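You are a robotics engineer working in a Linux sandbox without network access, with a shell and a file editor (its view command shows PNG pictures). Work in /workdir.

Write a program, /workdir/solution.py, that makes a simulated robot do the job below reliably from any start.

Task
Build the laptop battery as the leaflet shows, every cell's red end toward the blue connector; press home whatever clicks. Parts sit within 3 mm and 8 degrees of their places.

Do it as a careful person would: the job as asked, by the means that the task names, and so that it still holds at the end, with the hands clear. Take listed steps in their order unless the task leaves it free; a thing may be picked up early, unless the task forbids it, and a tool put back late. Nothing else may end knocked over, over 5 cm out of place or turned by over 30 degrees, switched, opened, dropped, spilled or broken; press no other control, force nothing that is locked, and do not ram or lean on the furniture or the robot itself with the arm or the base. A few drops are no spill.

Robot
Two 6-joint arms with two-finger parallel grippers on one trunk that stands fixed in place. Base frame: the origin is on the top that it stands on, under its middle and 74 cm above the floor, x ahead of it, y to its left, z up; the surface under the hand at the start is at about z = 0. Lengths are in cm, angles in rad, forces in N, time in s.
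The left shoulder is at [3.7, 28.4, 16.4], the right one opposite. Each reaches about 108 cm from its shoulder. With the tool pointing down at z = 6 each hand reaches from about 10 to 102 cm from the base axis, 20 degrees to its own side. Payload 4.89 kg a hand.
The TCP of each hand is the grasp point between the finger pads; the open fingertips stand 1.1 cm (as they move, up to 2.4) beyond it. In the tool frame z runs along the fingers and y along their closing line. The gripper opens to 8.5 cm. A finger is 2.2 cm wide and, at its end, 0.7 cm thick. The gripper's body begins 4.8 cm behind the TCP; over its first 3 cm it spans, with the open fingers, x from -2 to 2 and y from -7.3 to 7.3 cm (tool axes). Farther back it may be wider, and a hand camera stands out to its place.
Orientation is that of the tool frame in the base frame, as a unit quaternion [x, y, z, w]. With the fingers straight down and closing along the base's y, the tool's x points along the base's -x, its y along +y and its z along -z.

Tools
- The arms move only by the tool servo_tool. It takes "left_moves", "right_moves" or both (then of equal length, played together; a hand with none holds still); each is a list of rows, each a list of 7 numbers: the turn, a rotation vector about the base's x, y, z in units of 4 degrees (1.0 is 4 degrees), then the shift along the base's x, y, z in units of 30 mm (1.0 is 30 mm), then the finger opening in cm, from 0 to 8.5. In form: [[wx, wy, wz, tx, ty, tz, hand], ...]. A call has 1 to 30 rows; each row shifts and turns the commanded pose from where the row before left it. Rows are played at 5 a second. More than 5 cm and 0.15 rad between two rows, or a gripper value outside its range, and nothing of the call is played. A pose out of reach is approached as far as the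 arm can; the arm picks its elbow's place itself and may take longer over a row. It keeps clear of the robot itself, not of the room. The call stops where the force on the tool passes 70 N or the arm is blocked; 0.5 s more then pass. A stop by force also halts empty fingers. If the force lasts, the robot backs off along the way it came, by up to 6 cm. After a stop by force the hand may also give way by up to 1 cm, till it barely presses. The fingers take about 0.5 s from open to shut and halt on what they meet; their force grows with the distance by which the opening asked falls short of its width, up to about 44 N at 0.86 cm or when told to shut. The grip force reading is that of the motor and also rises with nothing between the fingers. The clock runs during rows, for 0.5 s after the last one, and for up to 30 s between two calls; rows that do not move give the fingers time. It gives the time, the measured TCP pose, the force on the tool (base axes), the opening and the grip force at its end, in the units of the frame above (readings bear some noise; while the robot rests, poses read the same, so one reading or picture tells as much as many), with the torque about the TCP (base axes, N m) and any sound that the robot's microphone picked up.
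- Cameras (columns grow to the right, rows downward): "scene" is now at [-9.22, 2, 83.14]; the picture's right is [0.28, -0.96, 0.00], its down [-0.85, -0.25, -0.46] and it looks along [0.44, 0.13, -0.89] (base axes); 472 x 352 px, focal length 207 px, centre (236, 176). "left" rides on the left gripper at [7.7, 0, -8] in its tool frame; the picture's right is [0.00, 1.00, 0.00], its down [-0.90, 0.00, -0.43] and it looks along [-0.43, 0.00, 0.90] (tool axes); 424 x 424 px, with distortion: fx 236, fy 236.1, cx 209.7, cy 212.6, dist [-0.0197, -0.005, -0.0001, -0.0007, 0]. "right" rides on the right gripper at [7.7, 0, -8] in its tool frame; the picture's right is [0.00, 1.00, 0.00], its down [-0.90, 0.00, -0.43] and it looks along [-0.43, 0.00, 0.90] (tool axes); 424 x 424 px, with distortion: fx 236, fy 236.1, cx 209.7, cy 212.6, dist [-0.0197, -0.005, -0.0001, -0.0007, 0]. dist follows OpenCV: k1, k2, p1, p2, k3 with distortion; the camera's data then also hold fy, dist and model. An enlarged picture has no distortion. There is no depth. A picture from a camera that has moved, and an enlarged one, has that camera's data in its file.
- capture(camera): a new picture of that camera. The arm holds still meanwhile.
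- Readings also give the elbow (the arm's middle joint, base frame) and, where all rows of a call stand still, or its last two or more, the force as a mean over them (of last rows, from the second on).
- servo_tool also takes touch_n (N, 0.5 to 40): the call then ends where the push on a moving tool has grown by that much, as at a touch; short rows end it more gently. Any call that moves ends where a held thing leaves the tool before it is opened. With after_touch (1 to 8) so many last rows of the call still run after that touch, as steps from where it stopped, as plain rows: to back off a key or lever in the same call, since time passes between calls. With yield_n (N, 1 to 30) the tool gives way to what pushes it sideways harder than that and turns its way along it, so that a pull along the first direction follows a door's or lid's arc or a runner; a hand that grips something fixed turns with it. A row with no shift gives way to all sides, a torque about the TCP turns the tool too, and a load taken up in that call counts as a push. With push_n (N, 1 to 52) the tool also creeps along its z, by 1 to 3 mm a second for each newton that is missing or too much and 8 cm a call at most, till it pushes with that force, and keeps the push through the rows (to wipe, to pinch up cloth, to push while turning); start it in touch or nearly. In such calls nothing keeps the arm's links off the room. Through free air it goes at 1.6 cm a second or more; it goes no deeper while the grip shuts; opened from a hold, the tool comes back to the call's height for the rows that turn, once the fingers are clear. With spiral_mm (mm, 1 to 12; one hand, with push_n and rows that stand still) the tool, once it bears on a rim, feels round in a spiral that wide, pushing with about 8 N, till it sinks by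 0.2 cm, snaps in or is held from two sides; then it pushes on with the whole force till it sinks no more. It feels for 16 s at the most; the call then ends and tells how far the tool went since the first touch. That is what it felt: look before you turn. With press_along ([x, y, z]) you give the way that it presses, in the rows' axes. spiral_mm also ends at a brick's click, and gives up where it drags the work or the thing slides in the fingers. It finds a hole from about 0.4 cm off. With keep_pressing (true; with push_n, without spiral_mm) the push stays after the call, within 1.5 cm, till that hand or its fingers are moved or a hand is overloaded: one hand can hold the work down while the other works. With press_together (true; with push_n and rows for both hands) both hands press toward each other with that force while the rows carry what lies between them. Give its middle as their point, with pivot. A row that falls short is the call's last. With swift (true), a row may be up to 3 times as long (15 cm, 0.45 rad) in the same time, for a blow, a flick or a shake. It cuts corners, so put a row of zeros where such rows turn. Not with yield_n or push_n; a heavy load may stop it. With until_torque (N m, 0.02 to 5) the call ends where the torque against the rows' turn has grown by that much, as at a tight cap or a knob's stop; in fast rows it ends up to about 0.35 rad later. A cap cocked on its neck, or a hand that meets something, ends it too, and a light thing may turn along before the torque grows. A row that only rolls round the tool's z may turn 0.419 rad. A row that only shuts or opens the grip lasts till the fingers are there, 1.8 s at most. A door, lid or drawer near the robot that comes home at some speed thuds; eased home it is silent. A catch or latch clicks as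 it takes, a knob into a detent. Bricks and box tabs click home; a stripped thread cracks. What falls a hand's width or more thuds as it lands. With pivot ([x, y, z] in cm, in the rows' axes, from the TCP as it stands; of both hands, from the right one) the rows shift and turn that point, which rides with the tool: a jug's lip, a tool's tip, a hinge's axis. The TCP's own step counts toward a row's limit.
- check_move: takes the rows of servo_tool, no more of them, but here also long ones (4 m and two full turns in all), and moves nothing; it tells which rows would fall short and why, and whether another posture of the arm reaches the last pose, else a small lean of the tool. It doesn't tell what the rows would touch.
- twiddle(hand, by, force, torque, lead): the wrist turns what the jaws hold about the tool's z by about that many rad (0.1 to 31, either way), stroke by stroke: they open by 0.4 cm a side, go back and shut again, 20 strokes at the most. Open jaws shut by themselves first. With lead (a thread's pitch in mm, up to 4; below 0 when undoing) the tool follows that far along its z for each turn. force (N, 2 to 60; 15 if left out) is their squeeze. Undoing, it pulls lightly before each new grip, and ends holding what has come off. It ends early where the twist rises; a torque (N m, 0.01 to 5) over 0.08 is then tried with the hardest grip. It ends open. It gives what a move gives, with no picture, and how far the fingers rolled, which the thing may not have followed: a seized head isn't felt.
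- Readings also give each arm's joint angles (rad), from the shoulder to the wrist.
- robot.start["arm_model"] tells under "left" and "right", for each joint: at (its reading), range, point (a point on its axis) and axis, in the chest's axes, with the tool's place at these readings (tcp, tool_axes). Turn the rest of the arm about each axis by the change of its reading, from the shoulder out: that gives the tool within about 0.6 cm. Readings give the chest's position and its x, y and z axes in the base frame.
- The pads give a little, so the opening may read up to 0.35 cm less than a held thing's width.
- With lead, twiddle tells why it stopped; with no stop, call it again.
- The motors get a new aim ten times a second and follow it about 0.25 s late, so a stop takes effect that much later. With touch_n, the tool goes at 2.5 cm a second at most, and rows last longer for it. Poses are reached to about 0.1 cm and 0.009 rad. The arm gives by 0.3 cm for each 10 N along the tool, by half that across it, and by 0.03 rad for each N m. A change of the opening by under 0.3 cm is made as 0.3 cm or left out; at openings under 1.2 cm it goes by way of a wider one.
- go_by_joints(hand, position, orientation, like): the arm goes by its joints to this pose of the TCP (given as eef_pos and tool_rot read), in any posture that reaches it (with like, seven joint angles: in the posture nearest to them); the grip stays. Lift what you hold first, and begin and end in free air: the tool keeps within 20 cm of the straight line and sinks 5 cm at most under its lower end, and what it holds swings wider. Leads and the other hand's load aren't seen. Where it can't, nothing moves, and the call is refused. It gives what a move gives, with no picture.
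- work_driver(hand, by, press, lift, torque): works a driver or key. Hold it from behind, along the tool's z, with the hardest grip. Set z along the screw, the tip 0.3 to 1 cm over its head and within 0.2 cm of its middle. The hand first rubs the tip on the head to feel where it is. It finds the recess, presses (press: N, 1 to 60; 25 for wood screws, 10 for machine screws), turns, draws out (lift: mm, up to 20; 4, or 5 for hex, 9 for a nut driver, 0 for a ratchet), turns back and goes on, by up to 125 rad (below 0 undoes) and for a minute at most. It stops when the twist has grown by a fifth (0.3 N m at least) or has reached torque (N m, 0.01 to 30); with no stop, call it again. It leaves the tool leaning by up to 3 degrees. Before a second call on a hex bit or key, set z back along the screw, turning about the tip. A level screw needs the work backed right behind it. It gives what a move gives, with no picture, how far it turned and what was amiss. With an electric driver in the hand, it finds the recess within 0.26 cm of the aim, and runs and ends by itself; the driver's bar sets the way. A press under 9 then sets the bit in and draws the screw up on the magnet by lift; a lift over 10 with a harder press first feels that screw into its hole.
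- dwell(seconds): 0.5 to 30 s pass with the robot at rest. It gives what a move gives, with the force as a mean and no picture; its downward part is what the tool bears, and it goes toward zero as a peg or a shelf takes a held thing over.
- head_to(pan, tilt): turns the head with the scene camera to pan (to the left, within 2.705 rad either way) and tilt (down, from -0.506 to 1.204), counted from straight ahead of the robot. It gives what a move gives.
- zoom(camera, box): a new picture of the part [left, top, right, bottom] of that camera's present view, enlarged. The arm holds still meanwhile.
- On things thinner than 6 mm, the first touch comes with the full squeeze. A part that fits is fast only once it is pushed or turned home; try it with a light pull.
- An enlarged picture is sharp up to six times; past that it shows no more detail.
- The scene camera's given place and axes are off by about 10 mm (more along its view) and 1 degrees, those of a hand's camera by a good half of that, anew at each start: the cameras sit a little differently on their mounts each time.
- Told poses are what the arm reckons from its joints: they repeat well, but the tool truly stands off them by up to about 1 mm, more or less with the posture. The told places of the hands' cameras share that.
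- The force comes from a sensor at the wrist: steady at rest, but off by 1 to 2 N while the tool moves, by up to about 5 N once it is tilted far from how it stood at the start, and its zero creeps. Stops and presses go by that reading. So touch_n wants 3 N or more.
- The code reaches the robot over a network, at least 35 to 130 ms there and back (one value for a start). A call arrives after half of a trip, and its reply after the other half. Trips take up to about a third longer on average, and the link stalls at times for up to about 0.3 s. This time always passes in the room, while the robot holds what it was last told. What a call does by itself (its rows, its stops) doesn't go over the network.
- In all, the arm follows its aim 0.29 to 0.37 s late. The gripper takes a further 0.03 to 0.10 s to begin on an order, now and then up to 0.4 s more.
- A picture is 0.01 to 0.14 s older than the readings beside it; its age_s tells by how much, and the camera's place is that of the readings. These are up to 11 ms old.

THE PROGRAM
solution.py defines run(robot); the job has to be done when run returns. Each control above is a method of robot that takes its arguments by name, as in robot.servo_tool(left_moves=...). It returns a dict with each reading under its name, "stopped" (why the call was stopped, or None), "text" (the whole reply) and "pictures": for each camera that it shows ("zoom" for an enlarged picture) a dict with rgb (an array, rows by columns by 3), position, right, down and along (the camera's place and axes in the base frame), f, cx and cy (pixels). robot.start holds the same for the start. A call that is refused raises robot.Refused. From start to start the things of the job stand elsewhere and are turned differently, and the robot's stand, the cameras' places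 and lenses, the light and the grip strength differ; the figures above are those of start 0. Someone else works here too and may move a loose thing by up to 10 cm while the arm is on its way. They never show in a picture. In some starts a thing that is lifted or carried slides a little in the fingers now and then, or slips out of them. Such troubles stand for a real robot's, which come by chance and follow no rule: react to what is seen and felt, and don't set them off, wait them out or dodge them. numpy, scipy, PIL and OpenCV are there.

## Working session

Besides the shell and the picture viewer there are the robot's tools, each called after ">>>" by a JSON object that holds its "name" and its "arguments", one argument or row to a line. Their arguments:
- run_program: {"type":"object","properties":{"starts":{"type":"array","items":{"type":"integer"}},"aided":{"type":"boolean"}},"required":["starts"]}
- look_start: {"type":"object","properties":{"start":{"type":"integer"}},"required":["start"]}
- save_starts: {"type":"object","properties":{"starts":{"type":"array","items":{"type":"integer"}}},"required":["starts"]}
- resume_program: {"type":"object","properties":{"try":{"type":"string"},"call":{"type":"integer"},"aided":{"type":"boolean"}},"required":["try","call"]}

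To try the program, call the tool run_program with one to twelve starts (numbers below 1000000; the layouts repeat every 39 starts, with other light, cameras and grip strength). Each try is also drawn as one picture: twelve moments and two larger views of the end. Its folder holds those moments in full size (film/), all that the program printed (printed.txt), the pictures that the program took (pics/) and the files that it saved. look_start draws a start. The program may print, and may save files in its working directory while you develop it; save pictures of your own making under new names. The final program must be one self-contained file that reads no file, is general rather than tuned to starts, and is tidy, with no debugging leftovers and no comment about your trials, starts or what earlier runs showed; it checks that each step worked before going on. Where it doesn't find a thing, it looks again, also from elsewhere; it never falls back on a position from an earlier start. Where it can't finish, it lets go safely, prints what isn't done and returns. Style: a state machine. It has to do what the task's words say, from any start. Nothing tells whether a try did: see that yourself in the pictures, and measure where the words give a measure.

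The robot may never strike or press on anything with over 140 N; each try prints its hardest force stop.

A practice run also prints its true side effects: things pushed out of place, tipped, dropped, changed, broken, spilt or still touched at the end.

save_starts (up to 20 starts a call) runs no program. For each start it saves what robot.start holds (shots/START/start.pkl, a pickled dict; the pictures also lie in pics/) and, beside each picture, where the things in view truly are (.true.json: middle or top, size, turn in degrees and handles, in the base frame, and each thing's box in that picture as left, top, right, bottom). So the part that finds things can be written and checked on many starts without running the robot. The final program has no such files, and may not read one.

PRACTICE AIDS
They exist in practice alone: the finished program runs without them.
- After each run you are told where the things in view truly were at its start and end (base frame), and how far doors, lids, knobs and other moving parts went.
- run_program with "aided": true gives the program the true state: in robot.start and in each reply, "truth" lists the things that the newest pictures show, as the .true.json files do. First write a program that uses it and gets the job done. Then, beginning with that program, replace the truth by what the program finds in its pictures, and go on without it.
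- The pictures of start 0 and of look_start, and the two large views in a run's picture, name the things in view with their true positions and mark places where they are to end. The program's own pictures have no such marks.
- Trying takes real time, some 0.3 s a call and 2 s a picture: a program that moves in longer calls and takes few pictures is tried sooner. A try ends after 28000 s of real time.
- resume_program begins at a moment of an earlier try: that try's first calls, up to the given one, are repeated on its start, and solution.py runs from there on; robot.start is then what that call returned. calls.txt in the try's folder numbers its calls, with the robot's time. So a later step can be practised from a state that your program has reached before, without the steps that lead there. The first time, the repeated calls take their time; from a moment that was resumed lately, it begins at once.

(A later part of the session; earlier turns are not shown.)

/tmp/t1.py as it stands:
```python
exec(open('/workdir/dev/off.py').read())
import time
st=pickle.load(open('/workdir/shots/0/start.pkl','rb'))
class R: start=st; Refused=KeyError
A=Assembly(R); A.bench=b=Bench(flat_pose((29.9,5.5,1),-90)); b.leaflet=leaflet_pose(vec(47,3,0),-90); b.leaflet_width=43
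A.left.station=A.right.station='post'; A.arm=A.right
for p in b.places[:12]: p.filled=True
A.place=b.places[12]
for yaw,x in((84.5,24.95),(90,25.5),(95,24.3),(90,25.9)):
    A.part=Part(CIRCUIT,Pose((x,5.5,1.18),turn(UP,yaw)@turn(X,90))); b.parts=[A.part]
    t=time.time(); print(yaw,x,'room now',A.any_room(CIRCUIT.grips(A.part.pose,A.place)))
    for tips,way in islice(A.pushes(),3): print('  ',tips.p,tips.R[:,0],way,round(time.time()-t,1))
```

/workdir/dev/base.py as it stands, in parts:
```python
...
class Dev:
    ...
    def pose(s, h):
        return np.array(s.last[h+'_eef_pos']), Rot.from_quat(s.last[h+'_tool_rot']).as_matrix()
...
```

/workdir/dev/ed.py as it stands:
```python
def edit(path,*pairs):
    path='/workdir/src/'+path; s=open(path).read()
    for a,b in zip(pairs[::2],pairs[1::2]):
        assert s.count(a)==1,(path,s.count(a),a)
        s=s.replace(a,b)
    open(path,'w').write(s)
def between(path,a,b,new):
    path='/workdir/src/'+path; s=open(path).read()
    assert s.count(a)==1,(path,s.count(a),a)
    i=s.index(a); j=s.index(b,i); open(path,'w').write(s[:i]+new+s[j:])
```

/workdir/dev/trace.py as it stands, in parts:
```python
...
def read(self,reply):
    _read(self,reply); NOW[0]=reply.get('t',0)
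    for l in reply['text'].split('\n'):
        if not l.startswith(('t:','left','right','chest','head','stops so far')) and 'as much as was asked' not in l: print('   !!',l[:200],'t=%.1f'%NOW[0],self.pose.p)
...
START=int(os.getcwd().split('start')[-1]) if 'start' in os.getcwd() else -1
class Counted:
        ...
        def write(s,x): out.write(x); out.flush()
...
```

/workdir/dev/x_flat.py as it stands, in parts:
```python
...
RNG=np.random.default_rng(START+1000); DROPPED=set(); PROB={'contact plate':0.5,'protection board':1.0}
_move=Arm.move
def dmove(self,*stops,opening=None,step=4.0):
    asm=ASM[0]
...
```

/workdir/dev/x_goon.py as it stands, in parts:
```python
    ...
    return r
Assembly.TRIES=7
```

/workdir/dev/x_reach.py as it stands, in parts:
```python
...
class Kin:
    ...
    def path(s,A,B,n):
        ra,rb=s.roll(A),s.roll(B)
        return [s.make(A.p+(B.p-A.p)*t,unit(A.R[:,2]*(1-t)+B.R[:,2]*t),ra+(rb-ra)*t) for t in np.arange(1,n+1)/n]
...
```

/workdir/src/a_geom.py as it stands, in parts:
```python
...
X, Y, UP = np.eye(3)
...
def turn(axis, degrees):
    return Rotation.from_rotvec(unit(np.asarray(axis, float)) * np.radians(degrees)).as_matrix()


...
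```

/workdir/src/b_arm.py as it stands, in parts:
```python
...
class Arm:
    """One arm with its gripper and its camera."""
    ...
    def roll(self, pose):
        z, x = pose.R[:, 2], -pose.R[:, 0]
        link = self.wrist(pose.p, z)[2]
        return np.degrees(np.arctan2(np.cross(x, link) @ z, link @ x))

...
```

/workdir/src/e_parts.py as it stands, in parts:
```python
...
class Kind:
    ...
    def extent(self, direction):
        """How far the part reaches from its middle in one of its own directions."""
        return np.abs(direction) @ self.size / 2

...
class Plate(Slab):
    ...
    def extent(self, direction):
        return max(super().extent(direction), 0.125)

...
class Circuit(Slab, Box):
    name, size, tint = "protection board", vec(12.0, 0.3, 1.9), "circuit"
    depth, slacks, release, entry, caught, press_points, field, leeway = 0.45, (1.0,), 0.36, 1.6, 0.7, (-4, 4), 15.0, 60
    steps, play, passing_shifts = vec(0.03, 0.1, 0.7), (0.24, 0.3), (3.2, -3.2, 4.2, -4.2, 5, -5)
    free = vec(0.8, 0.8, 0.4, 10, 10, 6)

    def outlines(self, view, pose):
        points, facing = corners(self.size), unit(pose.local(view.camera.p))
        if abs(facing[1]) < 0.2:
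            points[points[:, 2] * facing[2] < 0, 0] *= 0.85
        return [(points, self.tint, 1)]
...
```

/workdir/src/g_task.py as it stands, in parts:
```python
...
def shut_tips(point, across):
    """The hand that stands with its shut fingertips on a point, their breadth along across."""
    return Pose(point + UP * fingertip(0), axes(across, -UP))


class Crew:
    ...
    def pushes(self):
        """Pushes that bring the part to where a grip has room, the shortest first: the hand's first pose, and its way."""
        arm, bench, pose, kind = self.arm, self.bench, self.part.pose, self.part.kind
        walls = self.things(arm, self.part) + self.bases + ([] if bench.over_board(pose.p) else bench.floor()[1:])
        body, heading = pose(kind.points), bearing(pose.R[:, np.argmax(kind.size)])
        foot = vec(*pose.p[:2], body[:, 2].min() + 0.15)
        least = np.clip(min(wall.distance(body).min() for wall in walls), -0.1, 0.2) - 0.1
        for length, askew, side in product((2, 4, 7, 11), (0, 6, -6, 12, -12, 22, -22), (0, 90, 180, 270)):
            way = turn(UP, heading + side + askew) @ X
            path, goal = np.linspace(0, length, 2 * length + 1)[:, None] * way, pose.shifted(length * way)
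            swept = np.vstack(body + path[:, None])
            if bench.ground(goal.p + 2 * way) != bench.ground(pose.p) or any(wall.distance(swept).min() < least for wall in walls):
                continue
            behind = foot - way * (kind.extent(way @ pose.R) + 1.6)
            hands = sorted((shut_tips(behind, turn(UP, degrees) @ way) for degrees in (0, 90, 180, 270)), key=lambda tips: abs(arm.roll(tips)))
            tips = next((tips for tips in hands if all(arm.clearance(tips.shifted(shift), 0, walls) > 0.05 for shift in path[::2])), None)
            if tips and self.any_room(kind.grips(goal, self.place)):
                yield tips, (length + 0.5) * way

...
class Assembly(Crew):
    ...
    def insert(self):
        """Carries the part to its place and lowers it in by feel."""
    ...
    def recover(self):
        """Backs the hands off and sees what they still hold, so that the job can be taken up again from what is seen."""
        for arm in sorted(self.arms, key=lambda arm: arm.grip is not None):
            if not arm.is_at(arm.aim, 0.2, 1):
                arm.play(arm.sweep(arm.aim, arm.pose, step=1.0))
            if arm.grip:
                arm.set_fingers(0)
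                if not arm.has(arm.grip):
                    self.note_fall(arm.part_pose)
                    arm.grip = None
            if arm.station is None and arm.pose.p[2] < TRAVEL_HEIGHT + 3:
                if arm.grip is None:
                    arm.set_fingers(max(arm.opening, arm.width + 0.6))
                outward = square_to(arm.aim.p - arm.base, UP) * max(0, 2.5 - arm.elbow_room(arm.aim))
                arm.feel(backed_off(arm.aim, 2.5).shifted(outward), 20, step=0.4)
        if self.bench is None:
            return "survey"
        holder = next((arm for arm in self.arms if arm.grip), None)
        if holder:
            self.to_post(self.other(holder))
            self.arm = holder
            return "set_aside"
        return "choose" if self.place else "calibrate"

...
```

```bash
cd /workdir && cat > /tmp/e1.py <<'EOF'
import sys; sys.path.insert(0,'/workdir/dev')
from ed import *
edit('g_task.py','''            way = turn(UP, heading + side + askew) @ X
''','''            axis, way = (turn(UP, heading + side + degrees) @ X for degrees in (0, askew))
''','''            behind = foot - way * (kind.extent(way @ pose.R) + 1.6)
            hands = sorted((shut_tips(behind, turn(UP, degrees) @ way) for degrees in (0, 90, 180, 270)), key=lambda tips: abs(arm.roll(tips)))
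''','''            behind = foot - axis * (kind.extent(axis @ pose.R) + 1.6)
            hands = sorted((shut_tips(behind, turn(UP, degrees) @ axis) for degrees in (0, 90, 180, 270)), key=lambda t: abs(arm.roll(t)))
''')
EOF
python3 /tmp/e1.py && python3 /tmp/t1.py && grep -A30 "^DROP contact plate at \[20.26" runs/025_start50/trace.txt | grep -v "take_in\|upright" | cut -c1-190 | head -14; grep -B12 -A3 "missed the contact" runs/025_start41/trace.txt | cut -c1-190;  grep -A45 "^DROP contact plate at \[15.48" runs/025_start47/trace.txt | grep -v "take_in\|upright" | cut -c1-190
```

```text
84.5 24.95 room now False
   [25.68 13.07  3.55] [-1.   0.1  0. ] [-0.5  -2.45  0.  ] 2.9
   [25.68 13.07  3.55] [-1.   0.1  0. ] [-0.75 -2.38  0.  ] 3.5
   [24.22 -2.07  3.55] [-0.1 -1.   0. ] [-0.71  2.4   0.  ] 3.5
90 25.5 room now False
   [25.5  -2.1   3.55] [-1.  0.  0.] [-1.69  4.17  0.  ] 10.0
   [25.5  13.1   3.55] [-1.  0.  0.] [-1.69 -4.17  0.  ] 10.0
   [25.5  -2.1   3.55] [-0. -1.  0.] [-1.56  7.34  0.  ] 11.1
95 24.3 room now True
   [24.96 -2.07  3.55] [-1.   -0.09  0.  ] [-0.22  2.49  0.  ] 0.4
   [23.64 13.07  3.55] [ 0.09 -1.    0.  ] [ 0.22 -2.49  0.  ] 0.8
   [24.96 -2.07  3.55] [-1.   -0.09  0.  ] [0.04 2.5  0.  ] 1.4
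90 25.9 room now False
DROP contact plate at [20.26 -5.79  5.03]
insert: the part slipped out of the fingers
[recover] t=449 call=483 
   feel (20,) free left [-0.03  0.03 -0.01] F [ 2.2 -2.6 -0.9] w 0.61 
[examine] t=455 call=486 contact plate [ 2.54 -0.25]
   recognise act plate v[180, 181, 182] #165 sup 0.66 [23.53 -9.41  1.69] y46.6 t44.0 R2[0.7  0.   0.72] T[23.5, -9.4, 1.7] y-133 t46
   plan right move cost 10.0 open 5.60 roll 6 z[-0.  0. -1.] 1.1s
[pick] t=465 call=496 
   #166 act plate v[183] sup 0.76 [23.52 -9.48  1.69] y46.4 t44.0 d[-0.01 -0.06 -0.  ] w[-0.   0.  -0.2] T[23.5, -9.4, 1.7] y-133 t46
   feel (5,) touch left [0.1  0.06 1.14] F [0.  0.  2.1] w 5.64 
   take w 5.64 (4.60) F [0.  0.  2.1]
pick: the fingers met something on the way to the contact plate
[recover] t=473 call=500 
   feel (20,) free left [-0.06 -0.1   0.01] F [-0.2 -0.3 -0.4] w 6.26 
insert: the part slipped out of the fingers
[recover] t=162 call=140 
   feel (20,) free left [-0.02  0.    0.11] F [-0.6  0.8  0.6] w 0.59 
[examine] t=167 call=143 contact plate [-4.32 -0.25]
   recognise act plate v[40, 41, 42] #55 sup 0.67 [24.12 -9.2   1.16] y94.0 t90.0 R2[ 1. -0.  0.] T[24.1, -9.2, 1.1] y137 t90
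   upright v43 -6.0 scale 104 top way [-0.63 -0.78  0.  ] end [22.33 -7.76  1.22]
   upright v44 -8.5 scale 104 top way [-0.63 -0.78  0.  ] end [ 25.92 -10.64   1.22]
   plan right pass cost 3.4 open 2.40 roll -79 z[ 0. -0. -1.] grounded 1.4s
[pick] t=184 call=159 
   #58 act plate v[45] sup 0.78 [24.2  -9.27  1.16] y35.7 t90.0 d[ 0.07 -0.07  0.  ] w[ 0.  0. -0.] T[24.1, -9.2, 1.1] y137 t90
   feel (4,) touch left [-0.02 -0.04  0.58] F [-0.5  0.   0.8] w 2.43 
   take w 0.00 (1.80) F [-0.1 -0.1  3.3]
pick: the fingers missed the contact plate
[recover] t=196 call=167 
   feel (20,) free left [ 0.01 -0.   -0.01] F [0.3 0.3 0. ] w 0.57 
[examine] t=200 call=169 contact plate [-4.32 -0.25]
DROP contact plate at [15.48 -5.35  4.92]
insert: the part slipped out of the fingers
[recover] t=153 call=141 
   feel (20,) free left [-0.09 -0.02 -0.11] F [ 0.  -0.4  0.6] w 0.59 
[examine] t=158 call=144 contact plate [-4.32 -0.25]
   shell v40 [34.84 10.53  1.05] y-89.94 d[0.01 0.01] [34.8, 10.5, 2.2]
   recognise act plate v[42, 43, 44] #65 sup 0.73 [29.56 -5.62  1.68] y88.4 t52.4 R2[0.79 0.01 0.61] T[29.5, -5.7, 1.6] y-90 t55
   plan right fit cost 1.0 open 5.60 roll 72 z[ 0.    0.65 -0.76] 1.3s
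[pick] t=175 call=162 
   #66 act plate v[45] sup 0.00 [29.56 -5.62  1.68] y88.4 t52.4 d[0. 0. 0.] w[0. 0. 0.] T[29.5, -5.7, 1.6] y-90 t55
pick: the contact plate seems to have moved
[recover] t=183 call=166 
   feel (20,) free left [-0.02  0.06  0.  ] F [-0.3 -0.5  0.7] w 6.19 
[examine] t=187 call=168 contact plate [-4.32 -0.25]
   recognise act plate v[46, 47, 48] #79 sup 0.66 [29.55 -5.64  1.67] y89.1 t54.4 R2[0.81 0.   0.58] T[29.5, -5.7, 1.6] y-90 t55
   plan right move cost 10.0 open 5.60 roll 50 z[-0.  0. -1.] 0.8s
[pick] t=211 call=187 
   #82 act plate v[51] sup 0.57 [29.5  -5.67  1.67] y89.3 t54.4 d[-0.06 -0.02  0.  ] w[ 0.  -0.   0.2] T[29.5, -5.7, 1.6] y-90 t55
   take w 4.55 (4.60) F [0.  0.7 0.5]
[set_aside] t=229 call=196 
   feel (4,) touch left [ 0.05 -0.02  0.47] F [-0.3  0.3  0.6] w 4.55 
[examine] t=242 call=203 contact plate [-4.32 -0.25]
   recognise act plate v[52, 53, 54] #97 sup 0.66 [ 28.35 -14.59   1.97] y90.0 t0.0 R2[ 0. -0.  1.] T[28.3, -14.6, 1.9] y-90 t0
   plan right fit cost 0.0 open 5.60 roll 61 z[ 0.  0. -1.] 1.6s
[pick] t=251 call=213 
   #98 act plate v[55] sup 0.86 [ 28.31 -14.58   1.97] y90.0 t0.0 d[-0.04  0.01 -0.  ] w[-0. -0.  0.] T[28.3, -14.6, 1.9] y-90 t0
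   take w 4.55 (4.60) F [0.4 0.6 0.3]
[insert] t=268 call=222 
   #99 act plate v[56] sup 0.76 [34.55 14.84  4.58] y90.3 t0.5 d[0.01 0.   0.  ] w[-0.   0.1  0. ] T[34.5, 14.8, 4.5] y-90 t0
   #100 act plate v[56] sup 0.74 [34.55 14.84  4.57] y90.2 t0.5 d[0.01 0.   0.01] w[-0.1  0.1  0.1] T[34.5, 14.8, 4.5] y-90 t0
   HOLD act plate truth-expected (tool axes) [0.05 0.06 0.09] tilt 0; taken [-0.    0.01  0.01]
   feel (4,) touch left [-0.01  0.    0.28] F [0.2 0.4 1.1] w 4.55  in shell [0.01 0.01 0.02]
[press] t=285 call=233 
   heights [] snapped False
[check] t=285 call=233 
   shell v57 [34.83 10.54  1.05] y-89.87 d[-0.01 -0.01] [34.8, 10.5, 2.2]
   #102 act plate v[59] sup 0.99 [34.62 14.85  2.14] y90.0 t0.0 d[-0.01 -0.05 -0.  ] w[ 0.  -0.  -0.1] T[34.6, 14.8, 2.1] y-90 t0
[examine] t=292 call=242 contact plate [ 2.54 -0.25]
   recognise act plate v[60, 61, 62] #117 sup 0.66 [ 28.33 -18.39   1.95] y89.9 t0.0 R2[ 0. -0.  1.] T[28.3, -18.4, 1.9] y-90 t0
   plan right fit cost 0.0 open 5.60 roll 67 z[ 0.  0. -1.] 1.5s
[pick] t=302 call=252 
   #118 act plate v[63] sup 0.90 [ 28.31 -18.37   1.95] y90.0 t0.0 d[-0.02  0.02 -0.  ] w[-0.  -0.   0.1] T[28.3, -18.4, 1.9] y-90 t0
   take w 4.55 (4.60) F [0.4 0.3 0.9]
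[insert] t=318 call=259 
```

```bash
cd /workdir && cat > /tmp/e1.py <<'EOF'
import sys; sys.path.insert(0,'/workdir/dev')
from ed import *
edit('g_task.py','product((2, 4, 7, 11), (0, 6','product((2, 4, 5, 7, 11), (0, 6',
'''        for arm in sorted(self.arms, key=lambda arm: arm.grip is not None):
            if not arm.is_at''','''        held = any(arm.grip for arm in self.arms)
        for arm in sorted(self.arms, key=lambda arm: arm.grip is not None):
            if not arm.is_at''',
'''        return "choose" if self.place else "calibrate"''','''        return "examine" if held else "choose" if self.place else "calibrate"''')
edit('e_parts.py','= 0.45, (1.0,), 0.36,','= 0.45, (1.0, 0.6), 0.36,')
EOF
python3 /tmp/e1.py && python3 /tmp/t1.py | tail -4; sed -i 's/^Assembly.TRIES=7/Assembly.TRIES=10/' dev/x_goon.py; python3 - <<'EOF'
s=open('/workdir/dev/x_flat.py').read()
s=s.replace("_move=Arm.move\n","if START<78: PROB={}\n_move=Arm.move\n",1).replace("ONCE=[]","ONCE=[1]*(START<78)")
open('/workdir/dev/x_flat.py','w').write(s)
EOF
./build.sh dev/x_goon.py dev/x_flat.py
```

```text
90 25.9 room now False
   [25.9  -2.1   3.55] [-1.  0.  0.] [-1.69  4.17  0.  ] 18.4
   [25.9  13.1   3.55] [-1.  0.  0.] [-1.69 -4.17  0.  ] 18.5
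   [25.9  -2.1   3.55] [-1.  0.  0.] [-2.06  5.1   0.  ] 20.9
unused globals []
attrs never used []
lines 2345 longest 145
```

>>> {"name": "run_program", "arguments": {
  "starts": [40,45,49,52,53,54,55,57,58,80,83,89],
  "aided": true
}}

```text
start 40: the program ran to its end; ended at 1408 s after 1144 calls; force stops 0; side effects: none; picture: runs/027_start40/film.png
truly, at the start (base frame, cm): green battery cell middle [17.5, 32.4, 1.9], turned -153.0 degrees; green battery cell middle [21.5, 22.8, 1.9], turned 30.0 degrees; green battery cell middle [29.0, 38.3, 1.9], turned -173.0 degrees; green battery cell middle [28.2, 23.7, 1.9], turned -90.0 degrees; green battery cell middle [38.2, 31.1, 1.9], turned 115.0 degrees; green battery cell middle [33.6, 23.7, 1.9], turned -90.0 degrees; protection board middle [21.8, 5.5, 2.0], turned -90.0 degrees; cell clamp middle [31.5, -12.5, 2.0], turned -82.0 degrees; cell clamp middle [31.5, -17.7, 2.0], turned -100.0 degrees; cell clamp middle [31.5, -22.9, 2.0], turned -86.0 degrees; connector block middle [41.1, -14.4, 1.6], turned 118.0 degrees; thermal fuse middle [40.3, -25.5, 1.4], turned -69.0 degrees; upper battery shell middle [39.5, 5.5, 1.8], turned -90.0 degrees; battery leaflet middle [56.8, -2.1, 13.3], turned -91.0 degrees; lower battery shell middle [29.8, 5.5, 2.2], turned -90.0 degrees; grey job board middle [30.3, 5.5, 1.0], turned -90.0 degrees
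truly, at the end (base frame, cm): green battery cell middle [28.6, -0.3, 2.1], turned -90.0 degrees; green battery cell middle [28.5, 13.3, 2.1], turned -90.0 degrees; green battery cell middle [30.7, 6.5, 2.1], turned -90.0 degrees; protection board middle [33.7, 6.5, 1.2], turned -90.0 degrees; connector block middle [30.5, -5.3, 2.5], turned -90.0 degrees; upper battery shell middle [29.9, 5.6, 2.8], turned -90.0 degrees
real 1704 s | 16 seen, off: ['12:board[-0.   0.9 -0.3] y0 t138'] | 4 notes: The protection board is not home. | The protection board at (-0.9, 2.3) cm from the shell's middle could n | SKIPPED protection board at (-0.9, 2.3) cm from the shell's middle | The battery is built.

start 45: the program ran to its end; ended at 1187 s after 897 calls; force stops 0; side effects: none; picture: runs/027_start45/film.png
truly, at the start (base frame, cm): green battery cell middle [44.8, 40.9, 1.9], turned 38.0 degrees; green battery cell middle [33.2, 28.7, 1.9], turned -90.0 degrees; green battery cell middle [44.2, 29.4, 1.9], turned -124.0 degrees; cell clamp middle [36.5, -7.5, 2.0], turned -82.0 degrees; cell clamp middle [36.5, -12.7, 2.0], turned -100.0 degrees; cell clamp middle [36.5, -17.9, 2.0], turned -86.0 degrees; connector block middle [41.5, -8.4, 1.6], turned 103.0 degrees; thermal fuse middle [47.8, -21.7, 1.4], turned -129.0 degrees; upper battery shell middle [44.5, 10.5, 1.8], turned -90.0 degrees; battery leaflet middle [61.3, 10.5, 13.3], turned -90.0 degrees; lower battery shell middle [34.8, 10.5, 2.2], turned -90.0 degrees; grey job board middle [35.3, 10.5, 1.0], turned -90.0 degrees; orange cloth middle [33.8, -48.1, 1.7], its own corners [[31.4, -44.2, 0.1], [26.1, -51.9, 0.3], [36.8, -56.6, 0.1], [44.6, -39.0, 0.1]], 29% lying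 open
truly, at the end (base frame, cm): green battery cell middle [33.5, 11.5, 2.1], turned -90.0 degrees; green battery cell middle [35.7, 18.3, 2.1], turned -90.0 degrees; green battery cell middle [35.8, 11.4, 2.1], turned -90.0 degrees; connector block middle [35.5, -0.3, 2.5], turned -90.0 degrees; upper battery shell middle [34.9, 10.6, 2.8], turned -90.0 degrees
real 1439 s | 16 seen, off: [] | 1 notes: The battery is built.

start 49: the program ran to its end; ended at 1122 s after 948 calls; force stops 0; side effects: none; picture: runs/027_start49/film.png
truly, at the start (base frame, cm): green battery cell middle [27.6, 47.6, 0.9], turned -163.0 degrees; green battery cell middle [22.8, 28.7, 1.9], turned 90.0 degrees; green battery cell middle [42.6, 42.6, 1.9], turned -122.0 degrees; green battery cell middle [28.2, 28.7, 1.9], turned -90.0 degrees; green battery cell middle [19.0, 35.9, 1.9], turned -99.0 degrees; green battery cell middle [37.1, 28.3, 1.9], turned 57.0 degrees; protection board middle [21.8, 10.5, 2.0], turned -90.0 degrees; cell clamp middle [31.5, -7.5, 2.0], turned -82.0 degrees; cell clamp middle [31.5, -12.7, 2.0], turned -100.0 degrees; cell clamp middle [31.5, -17.9, 2.0], turned -86.0 degrees; connector block middle [36.0, -8.3, 1.6], turned 85.0 degrees; thermal fuse middle [45.3, -17.5, 0.4], turned -139.0 degrees; upper battery shell middle [39.5, 10.5, 1.8], turned -90.0 degrees; battery leaflet middle [57.7, 1.2, 13.3], turned -90.0 degrees; lower battery shell middle [29.8, 10.5, 2.2], turned -90.0 degrees; grey job board middle [30.3, 10.5, 1.0], turned -90.0 degrees
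truly, at the end (base frame, cm): green battery cell middle [28.5, 4.7, 2.1], turned -90.0 degrees; green battery cell middle [28.5, 11.5, 2.1], turned -90.0 degrees; green battery cell middle [30.8, 11.5, 2.1], turned -90.0 degrees; connector block middle [30.5, -0.3, 2.5], turned 90.0 degrees; thermal fuse middle [45.3, -17.5, 0.4], turned -139.0 degrees; upper battery shell middle [29.9, 10.5, 2.8], turned -90.0 degrees
real 1367 s | 15 seen, off: [] | 5 notes: SKIPPED thermal fuse at (10.9, -1.6) cm from the shell's middle | The cell clamp is not where it was expected. | The upper shell is not where it was expected. | The battery is built.

start 52: the program ran to its end; ended at 1227 s after 919 calls; force stops 0; side effects: none; picture: runs/027_start52/film.png
truly, at the start (base frame, cm): green battery cell middle [40.4, 40.0, 1.9], turned 168.0 degrees; green battery cell middle [31.6, 32.1, 1.9], turned 78.0 degrees; green battery cell middle [28.4, 41.0, 2.1], turned 144.0 degrees; green battery cell middle [37.1, 30.7, 1.9], turned 126.0 degrees; connector block middle [41.3, -4.9, 1.6], turned 98.0 degrees; thermal fuse middle [41.1, -20.0, 1.4], turned -3.0 degrees; upper battery shell middle [39.5, 10.5, 1.8], turned -90.0 degrees; battery leaflet middle [57.4, 8.7, 13.3], turned -89.0 degrees; lower battery shell middle [29.8, 10.5, 2.2], turned -90.0 degrees; grey job board middle [30.3, 10.5, 1.0], turned -90.0 degrees
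truly, at the end (base frame, cm): green battery cell middle [28.5, 11.5, 2.1], turned -90.0 degrees; green battery cell middle [30.7, 11.5, 2.1], turned -90.0 degrees; green battery cell middle [28.6, 18.4, 2.1], turned -90.0 degrees; green battery cell middle [30.7, 18.4, 2.1], turned -90.0 degrees; connector block middle [30.5, -0.3, 2.5], turned -90.0 degrees; upper battery shell middle [29.9, 10.6, 2.8], turned -90.0 degrees
real 1453 s | 15 seen, off: [] | 2 notes: The cell clamp is not where it was expected. | The battery is built.

start 53: the program ran to its end; ended at 1289 s after 1009 calls; force stops 0; side effects: none; picture: runs/027_start53/film.png
truly, at the start (base frame, cm): contact plate middle [28.3, 3.0, 1.9], turned -90.0 degrees; contact plate middle [28.3, -0.8, 1.9], turned -90.0 degrees; contact plate middle [28.3, -4.6, 1.9], turned -90.0 degrees; contact plate middle [28.3, -8.4, 1.9], turned -90.0 degrees; green battery cell middle [33.3, 52.2, 1.9], turned 14.0 degrees; green battery cell middle [46.4, 42.8, 1.9], turned 108.0 degrees; green battery cell middle [33.2, 38.7, 1.9], turned -90.0 degrees; green battery cell middle [42.5, 63.9, 0.9], turned -178.0 degrees; green battery cell middle [38.6, 38.7, 1.9], turned -90.0 degrees; cell clamp middle [36.5, 2.5, 2.0], turned -82.0 degrees; cell clamp middle [36.5, -2.7, 2.0], turned -100.0 degrees; cell clamp middle [36.5, -7.9, 2.0], turned -86.0 degrees; connector block middle [44.4, 2.6, 1.6], turned 37.0 degrees; thermal fuse middle [48.2, -6.7, 1.4], turned 103.0 degrees; upper battery shell middle [44.5, 20.5, 1.8], turned -90.0 degrees; battery leaflet middle [62.1, 17.9, 13.3], turned -91.0 degrees
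truly, at the end (base frame, cm): green battery cell middle [33.4, 28.4, 2.1], turned -90.0 degrees; green battery cell middle [35.7, 14.6, 2.1], turned -90.0 degrees; green battery cell middle [35.7, 28.4, 2.1], turned -90.0 degrees; green battery cell middle [33.5, 14.6, 2.1], turned -90.0 degrees; green battery cell middle [35.7, 21.4, 2.1], turned -90.0 degrees; connector block middle [35.5, 9.7, 2.5], turned -90.0 degrees; upper battery shell middle [34.9, 20.6, 2.8], turned -90.0 degrees
real 1543 s | 14 seen, off: [] | 2 notes: insert: the part slipped out of the fingers | The battery is built.

start 54: the program ran to its end; ended at 1285 s after 1048 calls; force stops 0; side effects: none; picture: runs/027_start54/film.png
truly, at the start (base frame, cm): green battery cell middle [48.4, 45.2, 1.9], turned -80.0 degrees; green battery cell middle [33.5, 33.3, 1.9], turned -147.0 degrees; green battery cell middle [41.1, 46.4, 2.1], turned -162.0 degrees; green battery cell middle [46.4, 31.1, 1.9], turned 4.0 degrees; cell clamp middle [36.5, -2.5, 2.0], turned -82.0 degrees; cell clamp middle [36.5, -7.7, 2.0], turned -100.0 degrees; cell clamp middle [36.5, -12.9, 2.0], turned -86.0 degrees; connector block middle [41.5, -6.4, 1.6], turned 38.0 degrees; thermal fuse middle [53.4, -11.0, 0.4], turned -35.0 degrees; upper battery shell middle [44.5, 15.5, 1.8], turned -90.0 degrees; battery leaflet middle [61.3, 15.5, 13.3], turned -90.0 degrees; lower battery shell middle [34.8, 15.5, 2.2], turned -90.0 degrees; grey job board middle [35.3, 15.5, 1.0], turned -90.0 degrees
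truly, at the end (base frame, cm): green battery cell middle [33.5, 16.5, 2.1], turned -90.0 degrees; green battery cell middle [35.7, 23.3, 2.1], turned -90.0 degrees; green battery cell middle [33.5, 23.3, 2.1], turned -90.0 degrees; green battery cell middle [35.7, 16.5, 2.1], turned -90.0 degrees; connector block middle [35.5, 4.7, 2.5], turned -90.0 degrees; upper battery shell middle [34.9, 15.6, 2.8], turned -90.0 degrees
real 1562 s | 16 seen, off: ['12:board[-0.   0.2  0.1] y0 t9'] | 4 notes: The protection board is not home. | The protection board at (-0.9, 2.3) cm from the shell's middle could n | SKIPPED protection board at (-0.9, 2.3) cm from the shell's middle | The battery is built.

start 55: the program ran to its end; ended at 1231 s after 927 calls; force stops 0; side effects: none; picture: runs/027_start55/film.png
truly, at the start (base frame, cm): green battery cell middle [51.9, 28.5, 0.9], turned -91.0 degrees; green battery cell middle [41.0, 39.6, 1.9], turned -91.0 degrees; green battery cell middle [42.9, 31.7, 1.9], turned -13.0 degrees; cell clamp middle [36.5, -7.5, 2.0], turned -82.0 degrees; cell clamp middle [36.5, -12.7, 2.0], turned -100.0 degrees; cell clamp middle [36.5, -17.9, 2.0], turned -86.0 degrees; connector block middle [45.7, -6.4, 1.6], turned 107.0 degrees; thermal fuse middle [45.8, -20.8, 1.4], turned -131.0 degrees; upper battery shell middle [44.5, 10.5, 1.8], turned -90.0 degrees; battery leaflet middle [62.4, 9.9, 13.3], turned -91.0 degrees; lower battery shell middle [34.8, 10.5, 2.2], turned -90.0 degrees; grey job board middle [35.3, 10.5, 1.0], turned -90.0 degrees
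truly, at the end (base frame, cm): green battery cell middle [35.8, 4.4, 2.1], turned -90.0 degrees; green battery cell middle [33.5, 11.3, 2.1], turned -89.0 degrees; green battery cell middle [35.8, 18.1, 2.1], turned -90.0 degrees; connector block middle [35.5, -0.4, 2.5], turned 90.0 degrees; upper battery shell middle [34.9, 10.5, 2.8], turned -90.0 degrees
real 1505 s | 16 seen, off: [] | 1 notes: The battery is built.

start 57: the program ran to its end; ended at 1500 s after 1214 calls; force stops 0; side effects: none; picture: runs/027_start57/film.png
truly, at the start (base frame, cm): contact plate middle [28.3, -7.0, 1.9], turned -90.0 degrees; contact plate middle [28.3, -10.8, 1.9], turned -90.0 degrees; contact plate middle [28.3, -14.6, 1.9], turned -90.0 degrees; contact plate middle [28.3, -18.4, 1.9], turned -90.0 degrees; protection board middle [26.8, 10.5, 2.0], turned -90.0 degrees; connector block middle [43.2, -7.4, 1.6], turned 107.0 degrees; thermal fuse middle [47.3, -24.6, 0.4], turned 56.0 degrees; upper battery shell middle [44.5, 10.5, 1.8], turned -90.0 degrees; battery leaflet middle [62.8, 7.6, 13.3], turned -88.0 degrees
truly, at the end (base frame, cm): connector block middle [35.4, -0.3, 2.5], turned -90.0 degrees; upper battery shell middle [34.8, 10.6, 2.8], turned -90.0 degrees
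real 1807 s | 16 seen, off: ['12:board[-0.1  0.2  0.1] y0 t10'] | 6 notes: The protection board at (-0.9, 2.3) cm from the shell's middle could n | SKIPPED protection board at (-0.9, 2.3) cm from the shell's middle | The cell clamp is not where it was expected. | The battery is built.

start 58: the program ran to its end; ended at 1115 s after 850 calls; force stops 0; side effects: none; picture: runs/027_start58/film.png
truly, at the start (base frame, cm): green battery cell middle [48.6, 28.4, 0.9], turned -138.0 degrees; green battery cell middle [33.2, 37.7, 1.9], turned -77.0 degrees; green battery cell middle [37.6, 23.7, 1.9], turned 167.0 degrees; connector block middle [35.6, -12.1, 1.6], turned 96.0 degrees; thermal fuse middle [40.4, -24.3, 1.4], turned -3.0 degrees; upper battery shell middle [39.5, 5.5, 1.8], turned -90.0 degrees; battery leaflet middle [56.1, -1.2, 13.3], turned -90.0 degrees; lower battery shell middle [29.8, 5.5, 2.2], turned -90.0 degrees; grey job board middle [30.3, 5.5, 1.0], turned -90.0 degrees; orange cloth middle [28.8, -53.1, 1.7], its own corners [[26.4, -49.2, 0.1], [21.1, -56.9, 0.3], [31.8, -61.6, 0.1], [39.6, -44.0, 0.1]], 29% lying open
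truly, at the end (base frame, cm): green battery cell middle [28.6, 13.2, 2.1], turned -90.0 degrees; green battery cell middle [28.5, 6.4, 2.1], turned -90.0 degrees; green battery cell middle [30.8, 6.4, 2.1], turned -90.0 degrees; connector block middle [30.5, -5.3, 2.5], turned -90.0 degrees; upper battery shell middle [29.9, 5.6, 2.8], turned -90.0 degrees
real 1345 s | 15 seen, off: [] | 3 notes: The cell is not where it was expected. | The cell clamp is not where it was expected. | The battery is built.

start 80: the program ran to its end; ended at 1463 s after 1248 calls; force stops 0; side effects: none; picture: runs/027_start80/film.png
truly, at the start (base frame, cm): green battery cell middle [40.7, 31.7, 1.9], turned -36.0 degrees; green battery cell middle [47.0, 7.2, 0.9], turned 92.0 degrees; connector block middle [41.7, -13.7, 1.6], turned 141.0 degrees; thermal fuse middle [45.0, -27.5, 0.7], turned 96.0 degrees; upper battery shell middle [38.2, 1.3, 1.8], turned -90.0 degrees; battery leaflet middle [57.6, 2.5, 13.3], turned -88.0 degrees; lower battery shell middle [29.8, 5.5, 2.2], turned -90.0 degrees; grey job board middle [30.3, 5.5, 1.0], turned -90.0 degrees
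truly, at the end (base frame, cm): green battery cell middle [28.6, 13.3, 2.1], turned -91.0 degrees; green battery cell middle [30.8, 13.3, 2.1], turned -90.0 degrees; connector block middle [30.5, -5.3, 2.5], turned 90.0 degrees; upper battery shell middle [29.9, 5.6, 2.8], turned -90.0 degrees
real 1756 s | 15 seen, off: [] | 14 notes: insert: the part slipped out of the fingers | FORCE INVERT | The cell clamp is not where it was expected. | The battery is built.

start 83: the program ran to its end; ended at 1616 s after 1456 calls; force stops 0; side effects: none; picture: runs/027_start83/film.png
truly, at the start (base frame, cm): green battery cell middle [22.3, 30.8, 1.9], turned -36.0 degrees; green battery cell middle [33.2, 28.7, 1.9], turned -90.0 degrees; green battery cell middle [45.5, 42.9, 1.9], turned -26.0 degrees; green battery cell middle [40.6, 32.2, 1.9], turned 122.0 degrees; protection board middle [26.8, 10.5, 2.0], turned -90.0 degrees; cell clamp middle [36.5, -7.5, 2.0], turned -82.0 degrees; cell clamp middle [36.5, -12.7, 2.0], turned -100.0 degrees; cell clamp middle [36.5, -17.9, 2.0], turned -86.0 degrees; connector block middle [47.1, -9.2, 1.6], turned 118.0 degrees; thermal fuse middle [47.5, -20.2, 1.4], turned -1.0 degrees; upper battery shell middle [44.5, 10.5, 1.8], turned -90.0 degrees; battery leaflet middle [61.2, 3.4, 13.3], turned -91.0 degrees; lower battery shell middle [34.8, 10.5, 2.2], turned -90.0 degrees; grey job board middle [35.3, 10.5, 1.0], turned -90.0 degrees
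truly, at the end (base frame, cm): contact plate middle [29.7, -2.1, 1.4], turned -132.0 degrees; green battery cell middle [33.6, 4.6, 2.1], turned -90.0 degrees; connector block middle [35.5, -0.3, 2.5], turned -90.0 degrees; upper battery shell middle [34.9, 10.6, 2.8], turned -90.0 degrees
real 1991 s | 15 seen, off: ['12:board[ 0.1 -0.   0.1] y0 t180'] | 26 notes: The cell clamp is not where it was expected. | The upper shell is not where it was expected. | pick: the part slipped out of the fingers | The battery is built.

start 89: the program ran to its end; ended at 2742 s after 2355 calls; force stops 0; side effects: none; picture: runs/027_start89/film.png
truly, at the start (base frame, cm): green battery cell middle [42.7, 38.3, 1.9], turned 94.0 degrees; green battery cell middle [33.6, 40.9, 1.9], turned -82.0 degrees; green battery cell middle [28.1, 27.4, 1.9], turned 95.0 degrees; green battery cell middle [40.4, 28.4, 1.9], turned -164.0 degrees; protection board middle [21.8, 10.5, 2.0], turned -90.0 degrees; cell clamp middle [31.5, -7.5, 2.0], turned -82.0 degrees; cell clamp middle [31.5, -12.7, 2.0], turned -100.0 degrees; cell clamp middle [31.5, -17.9, 2.0], turned -86.0 degrees; connector block middle [41.1, -9.0, 1.6], turned 83.0 degrees; thermal fuse middle [39.9, -20.3, 1.4], turned 126.0 degrees; upper battery shell middle [39.5, 10.5, 1.8], turned -90.0 degrees; battery leaflet middle [57.5, 4.3, 13.3], turned -88.0 degrees; lower battery shell middle [29.8, 10.5, 2.2], turned -90.0 degrees; grey job board middle [30.3, 10.5, 1.0], turned -90.0 degrees
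truly, at the end (base frame, cm): green battery cell middle [28.6, 18.4, 2.1], turned -91.0 degrees; green battery cell middle [30.8, 11.5, 2.1], turned -90.0 degrees; protection board middle [24.7, 9.2, 1.2], turned -97.0 degrees; cell clamp middle [19.8, 21.6, 1.2], turned -180.0 degrees; connector block middle [30.5, -0.3, 2.5], turned 90.0 degrees; upper battery shell middle [29.9, 10.5, 2.8], turned -90.0 degrees
real 3279 s | 14 seen, off: [] | 28 notes: The cell clamp at (1.1, -0.2) cm from the shell's middle could not be  | SKIPPED cell clamp at (1.1, -0.2) cm from the shell's middle | The cell clamp is not where it was expected. | The battery is built.
```

```bash
cd /workdir; for s in 40 54 57; do echo "== $s"; awk '/examine.*protection/{f=1} f' runs/027_start$s/trace.txt | grep -v "take_in\|upright" | cut -c1-175 | head -32; done
```

```text
== 40
[examine] t=824 call=669 protection board [-0.89  2.31]
   recognise ion board v[134, 135] #298 sup 0.75 [21.72  5.54  2.05] y90.3 t0.0 R2[ 0. -0.  1.] T[21.8, 5.5, 2.0] y-90 t0
   plan right fit cost 0.0 open 1.30 roll 34 z[ 0.  0. -1.] 0.9s
[pick] t=827 call=676 
   #299 ion board v[136] sup 0.84 [21.7   5.54  2.05] y90.1 t0.0 d[-0.02 -0.    0.  ] w[ 0.   0.  -0.1] T[21.8, 5.5, 2.0] y-90 t0
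   take w 0.33 (0.30) F [-0.4  0.   0.7]
[insert] t=840 call=683 
   #300 ion board v[137] sup 0.67 [31.98  6.55  5.08] y90.1 t0.2 d[0. 0. 0.] w[-0.1  0.3  0. ] T[32.0, 6.5, 5.0] y-90 t1
   #301 ion board v[137] sup 0.65 [31.99  6.54  4.93] y90.2 t1.5 d[ 0.01 -0.    0.15] w[-0.1 -1.4 -0. ] T[32.0, 6.5, 5.0] y-90 t1
   HOLD ion board truth-expected (tool axes) [ 0.03 -0.03  0.08] tilt 1; taken [-0.02 -0.01  0.  ]
   feel (4,) touch left [0.  0.  0.5] F [0.  0.5 1.2] w 0.33  in shell [-0.01  0.    0.7 ]
[press] t=854 call=694 
   feel (5,) touch left [0.02 0.03 0.57] F [0.2 0.2 1.5] w 0.0 
   feel (5,) touch left [-0.01  0.04  0.56] F [-0.1  0.3  1.4] w 0.0 
   heights [-0.13 -0.14] snapped False
[check] t=868 call=702 
   shell v138 [29.72  5.64  1.12] y-90.11 d[ 0.04 -0.  ] [29.8, 5.6, 2.2]
   #303 ion board v[140] sup 0.47 [32.4   6.38  2.27] y90.0 t0.1 d[-0.14 -0.38  0.  ] w[-0.1  0.   0.2] T[33.0, 6.5, 1.8] y-90 t139
The protection board is not home.
[examine] t=877 call=713 protection board [-0.89  2.31]
   recognise ion board v[141, 142] #310 sup 0.86 [32.88  6.55  1.84] y-89.9 t38.6 R2[-0.01  0.62  0.78] T[33.0, 6.5, 1.8] y-90 t139
   #311 per shell v[141, 142] sup 0.90 [39.42  5.78  1.88] y-89.9 t0.2 d[ 0.09  0.3  -0.24] w[0.1 0.6 0.1] T[39.5, 5.5, 1.8] y-90 t0
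   plan right None 0.5s
   recognise ion board v[143, 144] #318 sup 0.92 [32.88  6.55  1.85] y-90.1 t38.8 R2[-0.    0.63  0.78] T[33.0, 6.5, 1.8] y-90 t139
   #319 per shell v[143, 144] sup 0.88 [39.41  5.73  1.86] y-90.0 t0.5 d[-0.01 -0.04 -0.02] w[ 0.  -0.3 -0.2] T[39.5, 5.5, 1.8] y-90 t0
   plan left None 0.5s
[clear_way] t=892 call=729 
[examine] t=892 call=729 protection board [-0.89  2.31]
   recognise ion board v[145, 146] #326 sup 0.76 [32.89  6.56  1.79] y90.0 t36.8 R2[ 0.  -0.6  0.8] T[33.0, 6.5, 1.8] y-90 t139
   #327 per shell v[145, 146] sup 0.91 [39.46  5.78  1.86] y-89.9 t0.7 d[0.05 0.05 0.  ] w[-0.1 -0.2  0.1] T[39.5, 5.5, 1.8] y-90 t0
   plan right None 0.9s
   recognise ion board v[147, 148] #334 sup 0.84 [32.87  6.54  1.85] y90.0 t38.1 R2[ 0.01 -0.62  0.79] T[33.0, 6.5, 1.8] y-90 t139
== 54
[examine] t=774 call=631 protection board [-0.89  2.31]
   recognise ion board v[127, 128] #287 sup 0.87 [26.84 15.43  1.95] y89.8 t4.0 R2[-0.   -0.07  1.  ] T[26.8, 15.5, 2.0] y-90 t0
   plan right fit cost 0.0 open 1.30 roll 30 z[ 0.07 -0.   -1.  ] 1.0s
[pick] t=778 call=638 
   #288 ion board v[129] sup 0.80 [26.84 15.47  1.95] y89.8 t4.0 d[0.   0.04 0.  ] w[-0.  0.  0.] T[26.8, 15.5, 2.0] y-90 t0
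   take w 0.36 (0.30) F [0.3 0.  0.3]
[insert] t=790 call=645 
   #289 ion board v[130] sup 0.54 [37.12 16.44  5.09] y91.0 t0.1 d[ 0.   -0.01 -0.  ] w[-0.  -0.5 -0.4] T[37.1, 16.5, 5.1] y-89 t4
   #290 ion board v[130] sup 0.55 [37.13 16.43  5.  ] y91.0 t1.1 d[ 0.01 -0.01  0.09] w[-0.  -1.6 -0.4] T[37.1, 16.5, 5.1] y-89 t4
   HOLD ion board truth-expected (tool axes) [-0.05  0.05 -0.07] tilt 4; taken [ 0.01  0.03 -0.06]
   feel (4,) touch left [0.05 0.05 0.96] F [ 0.7 -0.2  1.3] w 0.36  in shell [-0.03  0.06  0.7 ]
   feel (4,) touch left [ 0.06 -0.    0.96] F [ 0.7 -0.4  1.3] w 0.32  in shell [ 0.   -0.06  0.7 ]
   feel (4,) touch left [-0.   -0.02  0.24] F [0.6 0.  0.6] w 0.32  in shell [ 0.02  0.11 -0.02]
[press] t=814 call=661 
   feel (5,) touch left [ 0.04 -0.01  0.68] F [ 0.6 -0.5  1.2] w 0.0 
   feel (5,) touch left [-0.02  0.02  0.67] F [0.7 0.  1.2] w 0.0 
   heights [-0.02 -0.03] snapped False
[check] t=827 call=669 
   shell v131 [34.66 15.56  1.06] y-90.05 d[-0.   -0.13] [34.7, 15.6, 2.2]
   #292 ion board v[133] sup 0.54 [37.27 16.48  2.21] y89.9 t0.2 d[ 0.04 -0.3   0.  ] w[ 0.2 -0.  -0.1] T[37.2, 16.5, 2.2] y-90 t9
The protection board is not home.
[examine] t=837 call=680 protection board [-0.89  2.31]
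   recognise ion board v[134, 135] #299 sup 0.72 [37.24 16.44  2.14] y90.0 t2.9 R2[0.   0.05 1.  ] T[37.2, 16.5, 2.2] y-90 t9
   plan right None 1.5s
   recognise ion board v[136, 137] #306 sup 0.71 [37.29 16.48  2.16] y89.8 t0.9 R2[-0.   -0.02  1.  ] T[37.2, 16.5, 2.2] y-90 t9
   plan left None 1.6s
[clear_way] t=852 call=696 
[examine] t=852 call=696 protection board [-0.89  2.31]
   recognise ion board v[138, 139] #313 sup 0.72 [37.26 16.44  2.11] y90.0 t3.4 R2[0.01 0.06 1.  ] T[37.2, 16.5, 2.2] y-90 t9
   plan right None 1.6s
   recognise ion board v[140, 141] #320 sup 0.72 [37.29 16.49  2.2 ] y89.8 t0.7 R2[-0.   -0.01  1.  ] T[37.2, 16.5, 2.2] y-90 t9
   plan left None 1.5s
== 57
[examine] t=976 call=786 protection board [-0.89  2.31]
   recognise ion board v[151, 152] #328 sup 0.75 [26.9  10.55  1.93] y90.1 t5.3 R2[ 0.   -0.09  1.  ] T[26.8, 10.5, 2.0] y-90 t0
   plan right fit cost 0.0 open 1.30 roll 33 z[ 0.09  0.   -1.  ] 0.9s
[pick] t=980 call=793 
   #329 ion board v[153] sup 0.76 [26.92 10.53  1.93] y90.2 t5.4 d[ 0.02 -0.02 -0.  ] w[-0.  -0.   0.1] T[26.8, 10.5, 2.0] y-90 t0
   take w 0.36 (0.30) F [-1.6 -0.7  0.5]
[insert] t=994 call=802 
   #330 ion board v[154] sup 0.53 [37.21 11.58  4.91] y90.4 t0.2 d[ 0.01 -0.02 -0.  ] w[-0.1  0.3 -0.2] T[37.2, 11.5, 4.9] y-90 t2
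   #331 ion board v[154] sup 0.52 [37.2  11.59  4.96] y90.3 t1.8 d[ 0.01 -0.02 -0.05] w[-0.   2.  -0.1] T[37.2, 11.5, 4.9] y-90 t2
   HOLD ion board truth-expected (tool axes) [0.09 0.02 0.  ] tilt 2; taken [ 0.    0.03 -0.  ]
   feel (4,) free left [ 0.01  0.02 -0.07] F [-0.4 -0.5  0.2] w 0.32  in shell [-0.03  0.01  0.23]
[press] t=1009 call=814 
   feel (5,) touch left [0.03 0.02 0.68] F [-0.2 -0.4  1.1] w 0.0 
   feel (5,) touch left [-0.01 -0.    0.66] F [-0.2 -0.3  1.1] w 0.0 
   heights [-0.02 -0.04] snapped False
[check] t=1022 call=822 
   shell v155 [34.74 10.58  1.01] y-89.99 d[ 0.04 -0.15] [34.7, 10.5, 2.2]
   #333 ion board v[157] sup 0.55 [37.38 11.55  2.16] y90.0 t0.1 d[ 0.08 -0.34  0.  ] w[0.1 0.  0. ] T[37.2, 11.5, 2.2] y-90 t10
The protection board is not home.
[examine] t=1029 call=831 protection board [-0.89  2.31]
   recognise ion board v[158, 159] #340 sup 0.75 [37.2  11.53  2.13] y89.9 t8.9 R2[-0.    0.15  0.99] T[37.2, 11.5, 2.2] y-90 t10
   plan right None 1.6s
   recognise ion board v[160, 161] #347 sup 0.62 [37.35 11.52  2.08] y89.7 t2.1 R2[-0.01  0.04  1.  ] T[37.2, 11.5, 2.2] y-90 t10
   plan left None 1.8s
[clear_way] t=1042 call=845 
[examine] t=1042 call=845 protection board [-0.89  2.31]
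   recognise ion board v[162, 163] #354 sup 0.74 [37.25 11.51  2.11] y90.0 t8.7 R2[-0.    0.15  0.99] T[37.2, 11.5, 2.2] y-90 t10
   plan right None 1.5s
   recognise ion board v[164, 165] #361 sup 0.65 [37.28 11.54  2.12] y89.9 t3.8 R2[-0.    0.07  1.  ] T[37.2, 11.5, 2.2] y-90 t10
   plan left None 1.5s
[clear_way] t=1064 call=863 
[nudge] t=1064 call=863 
```

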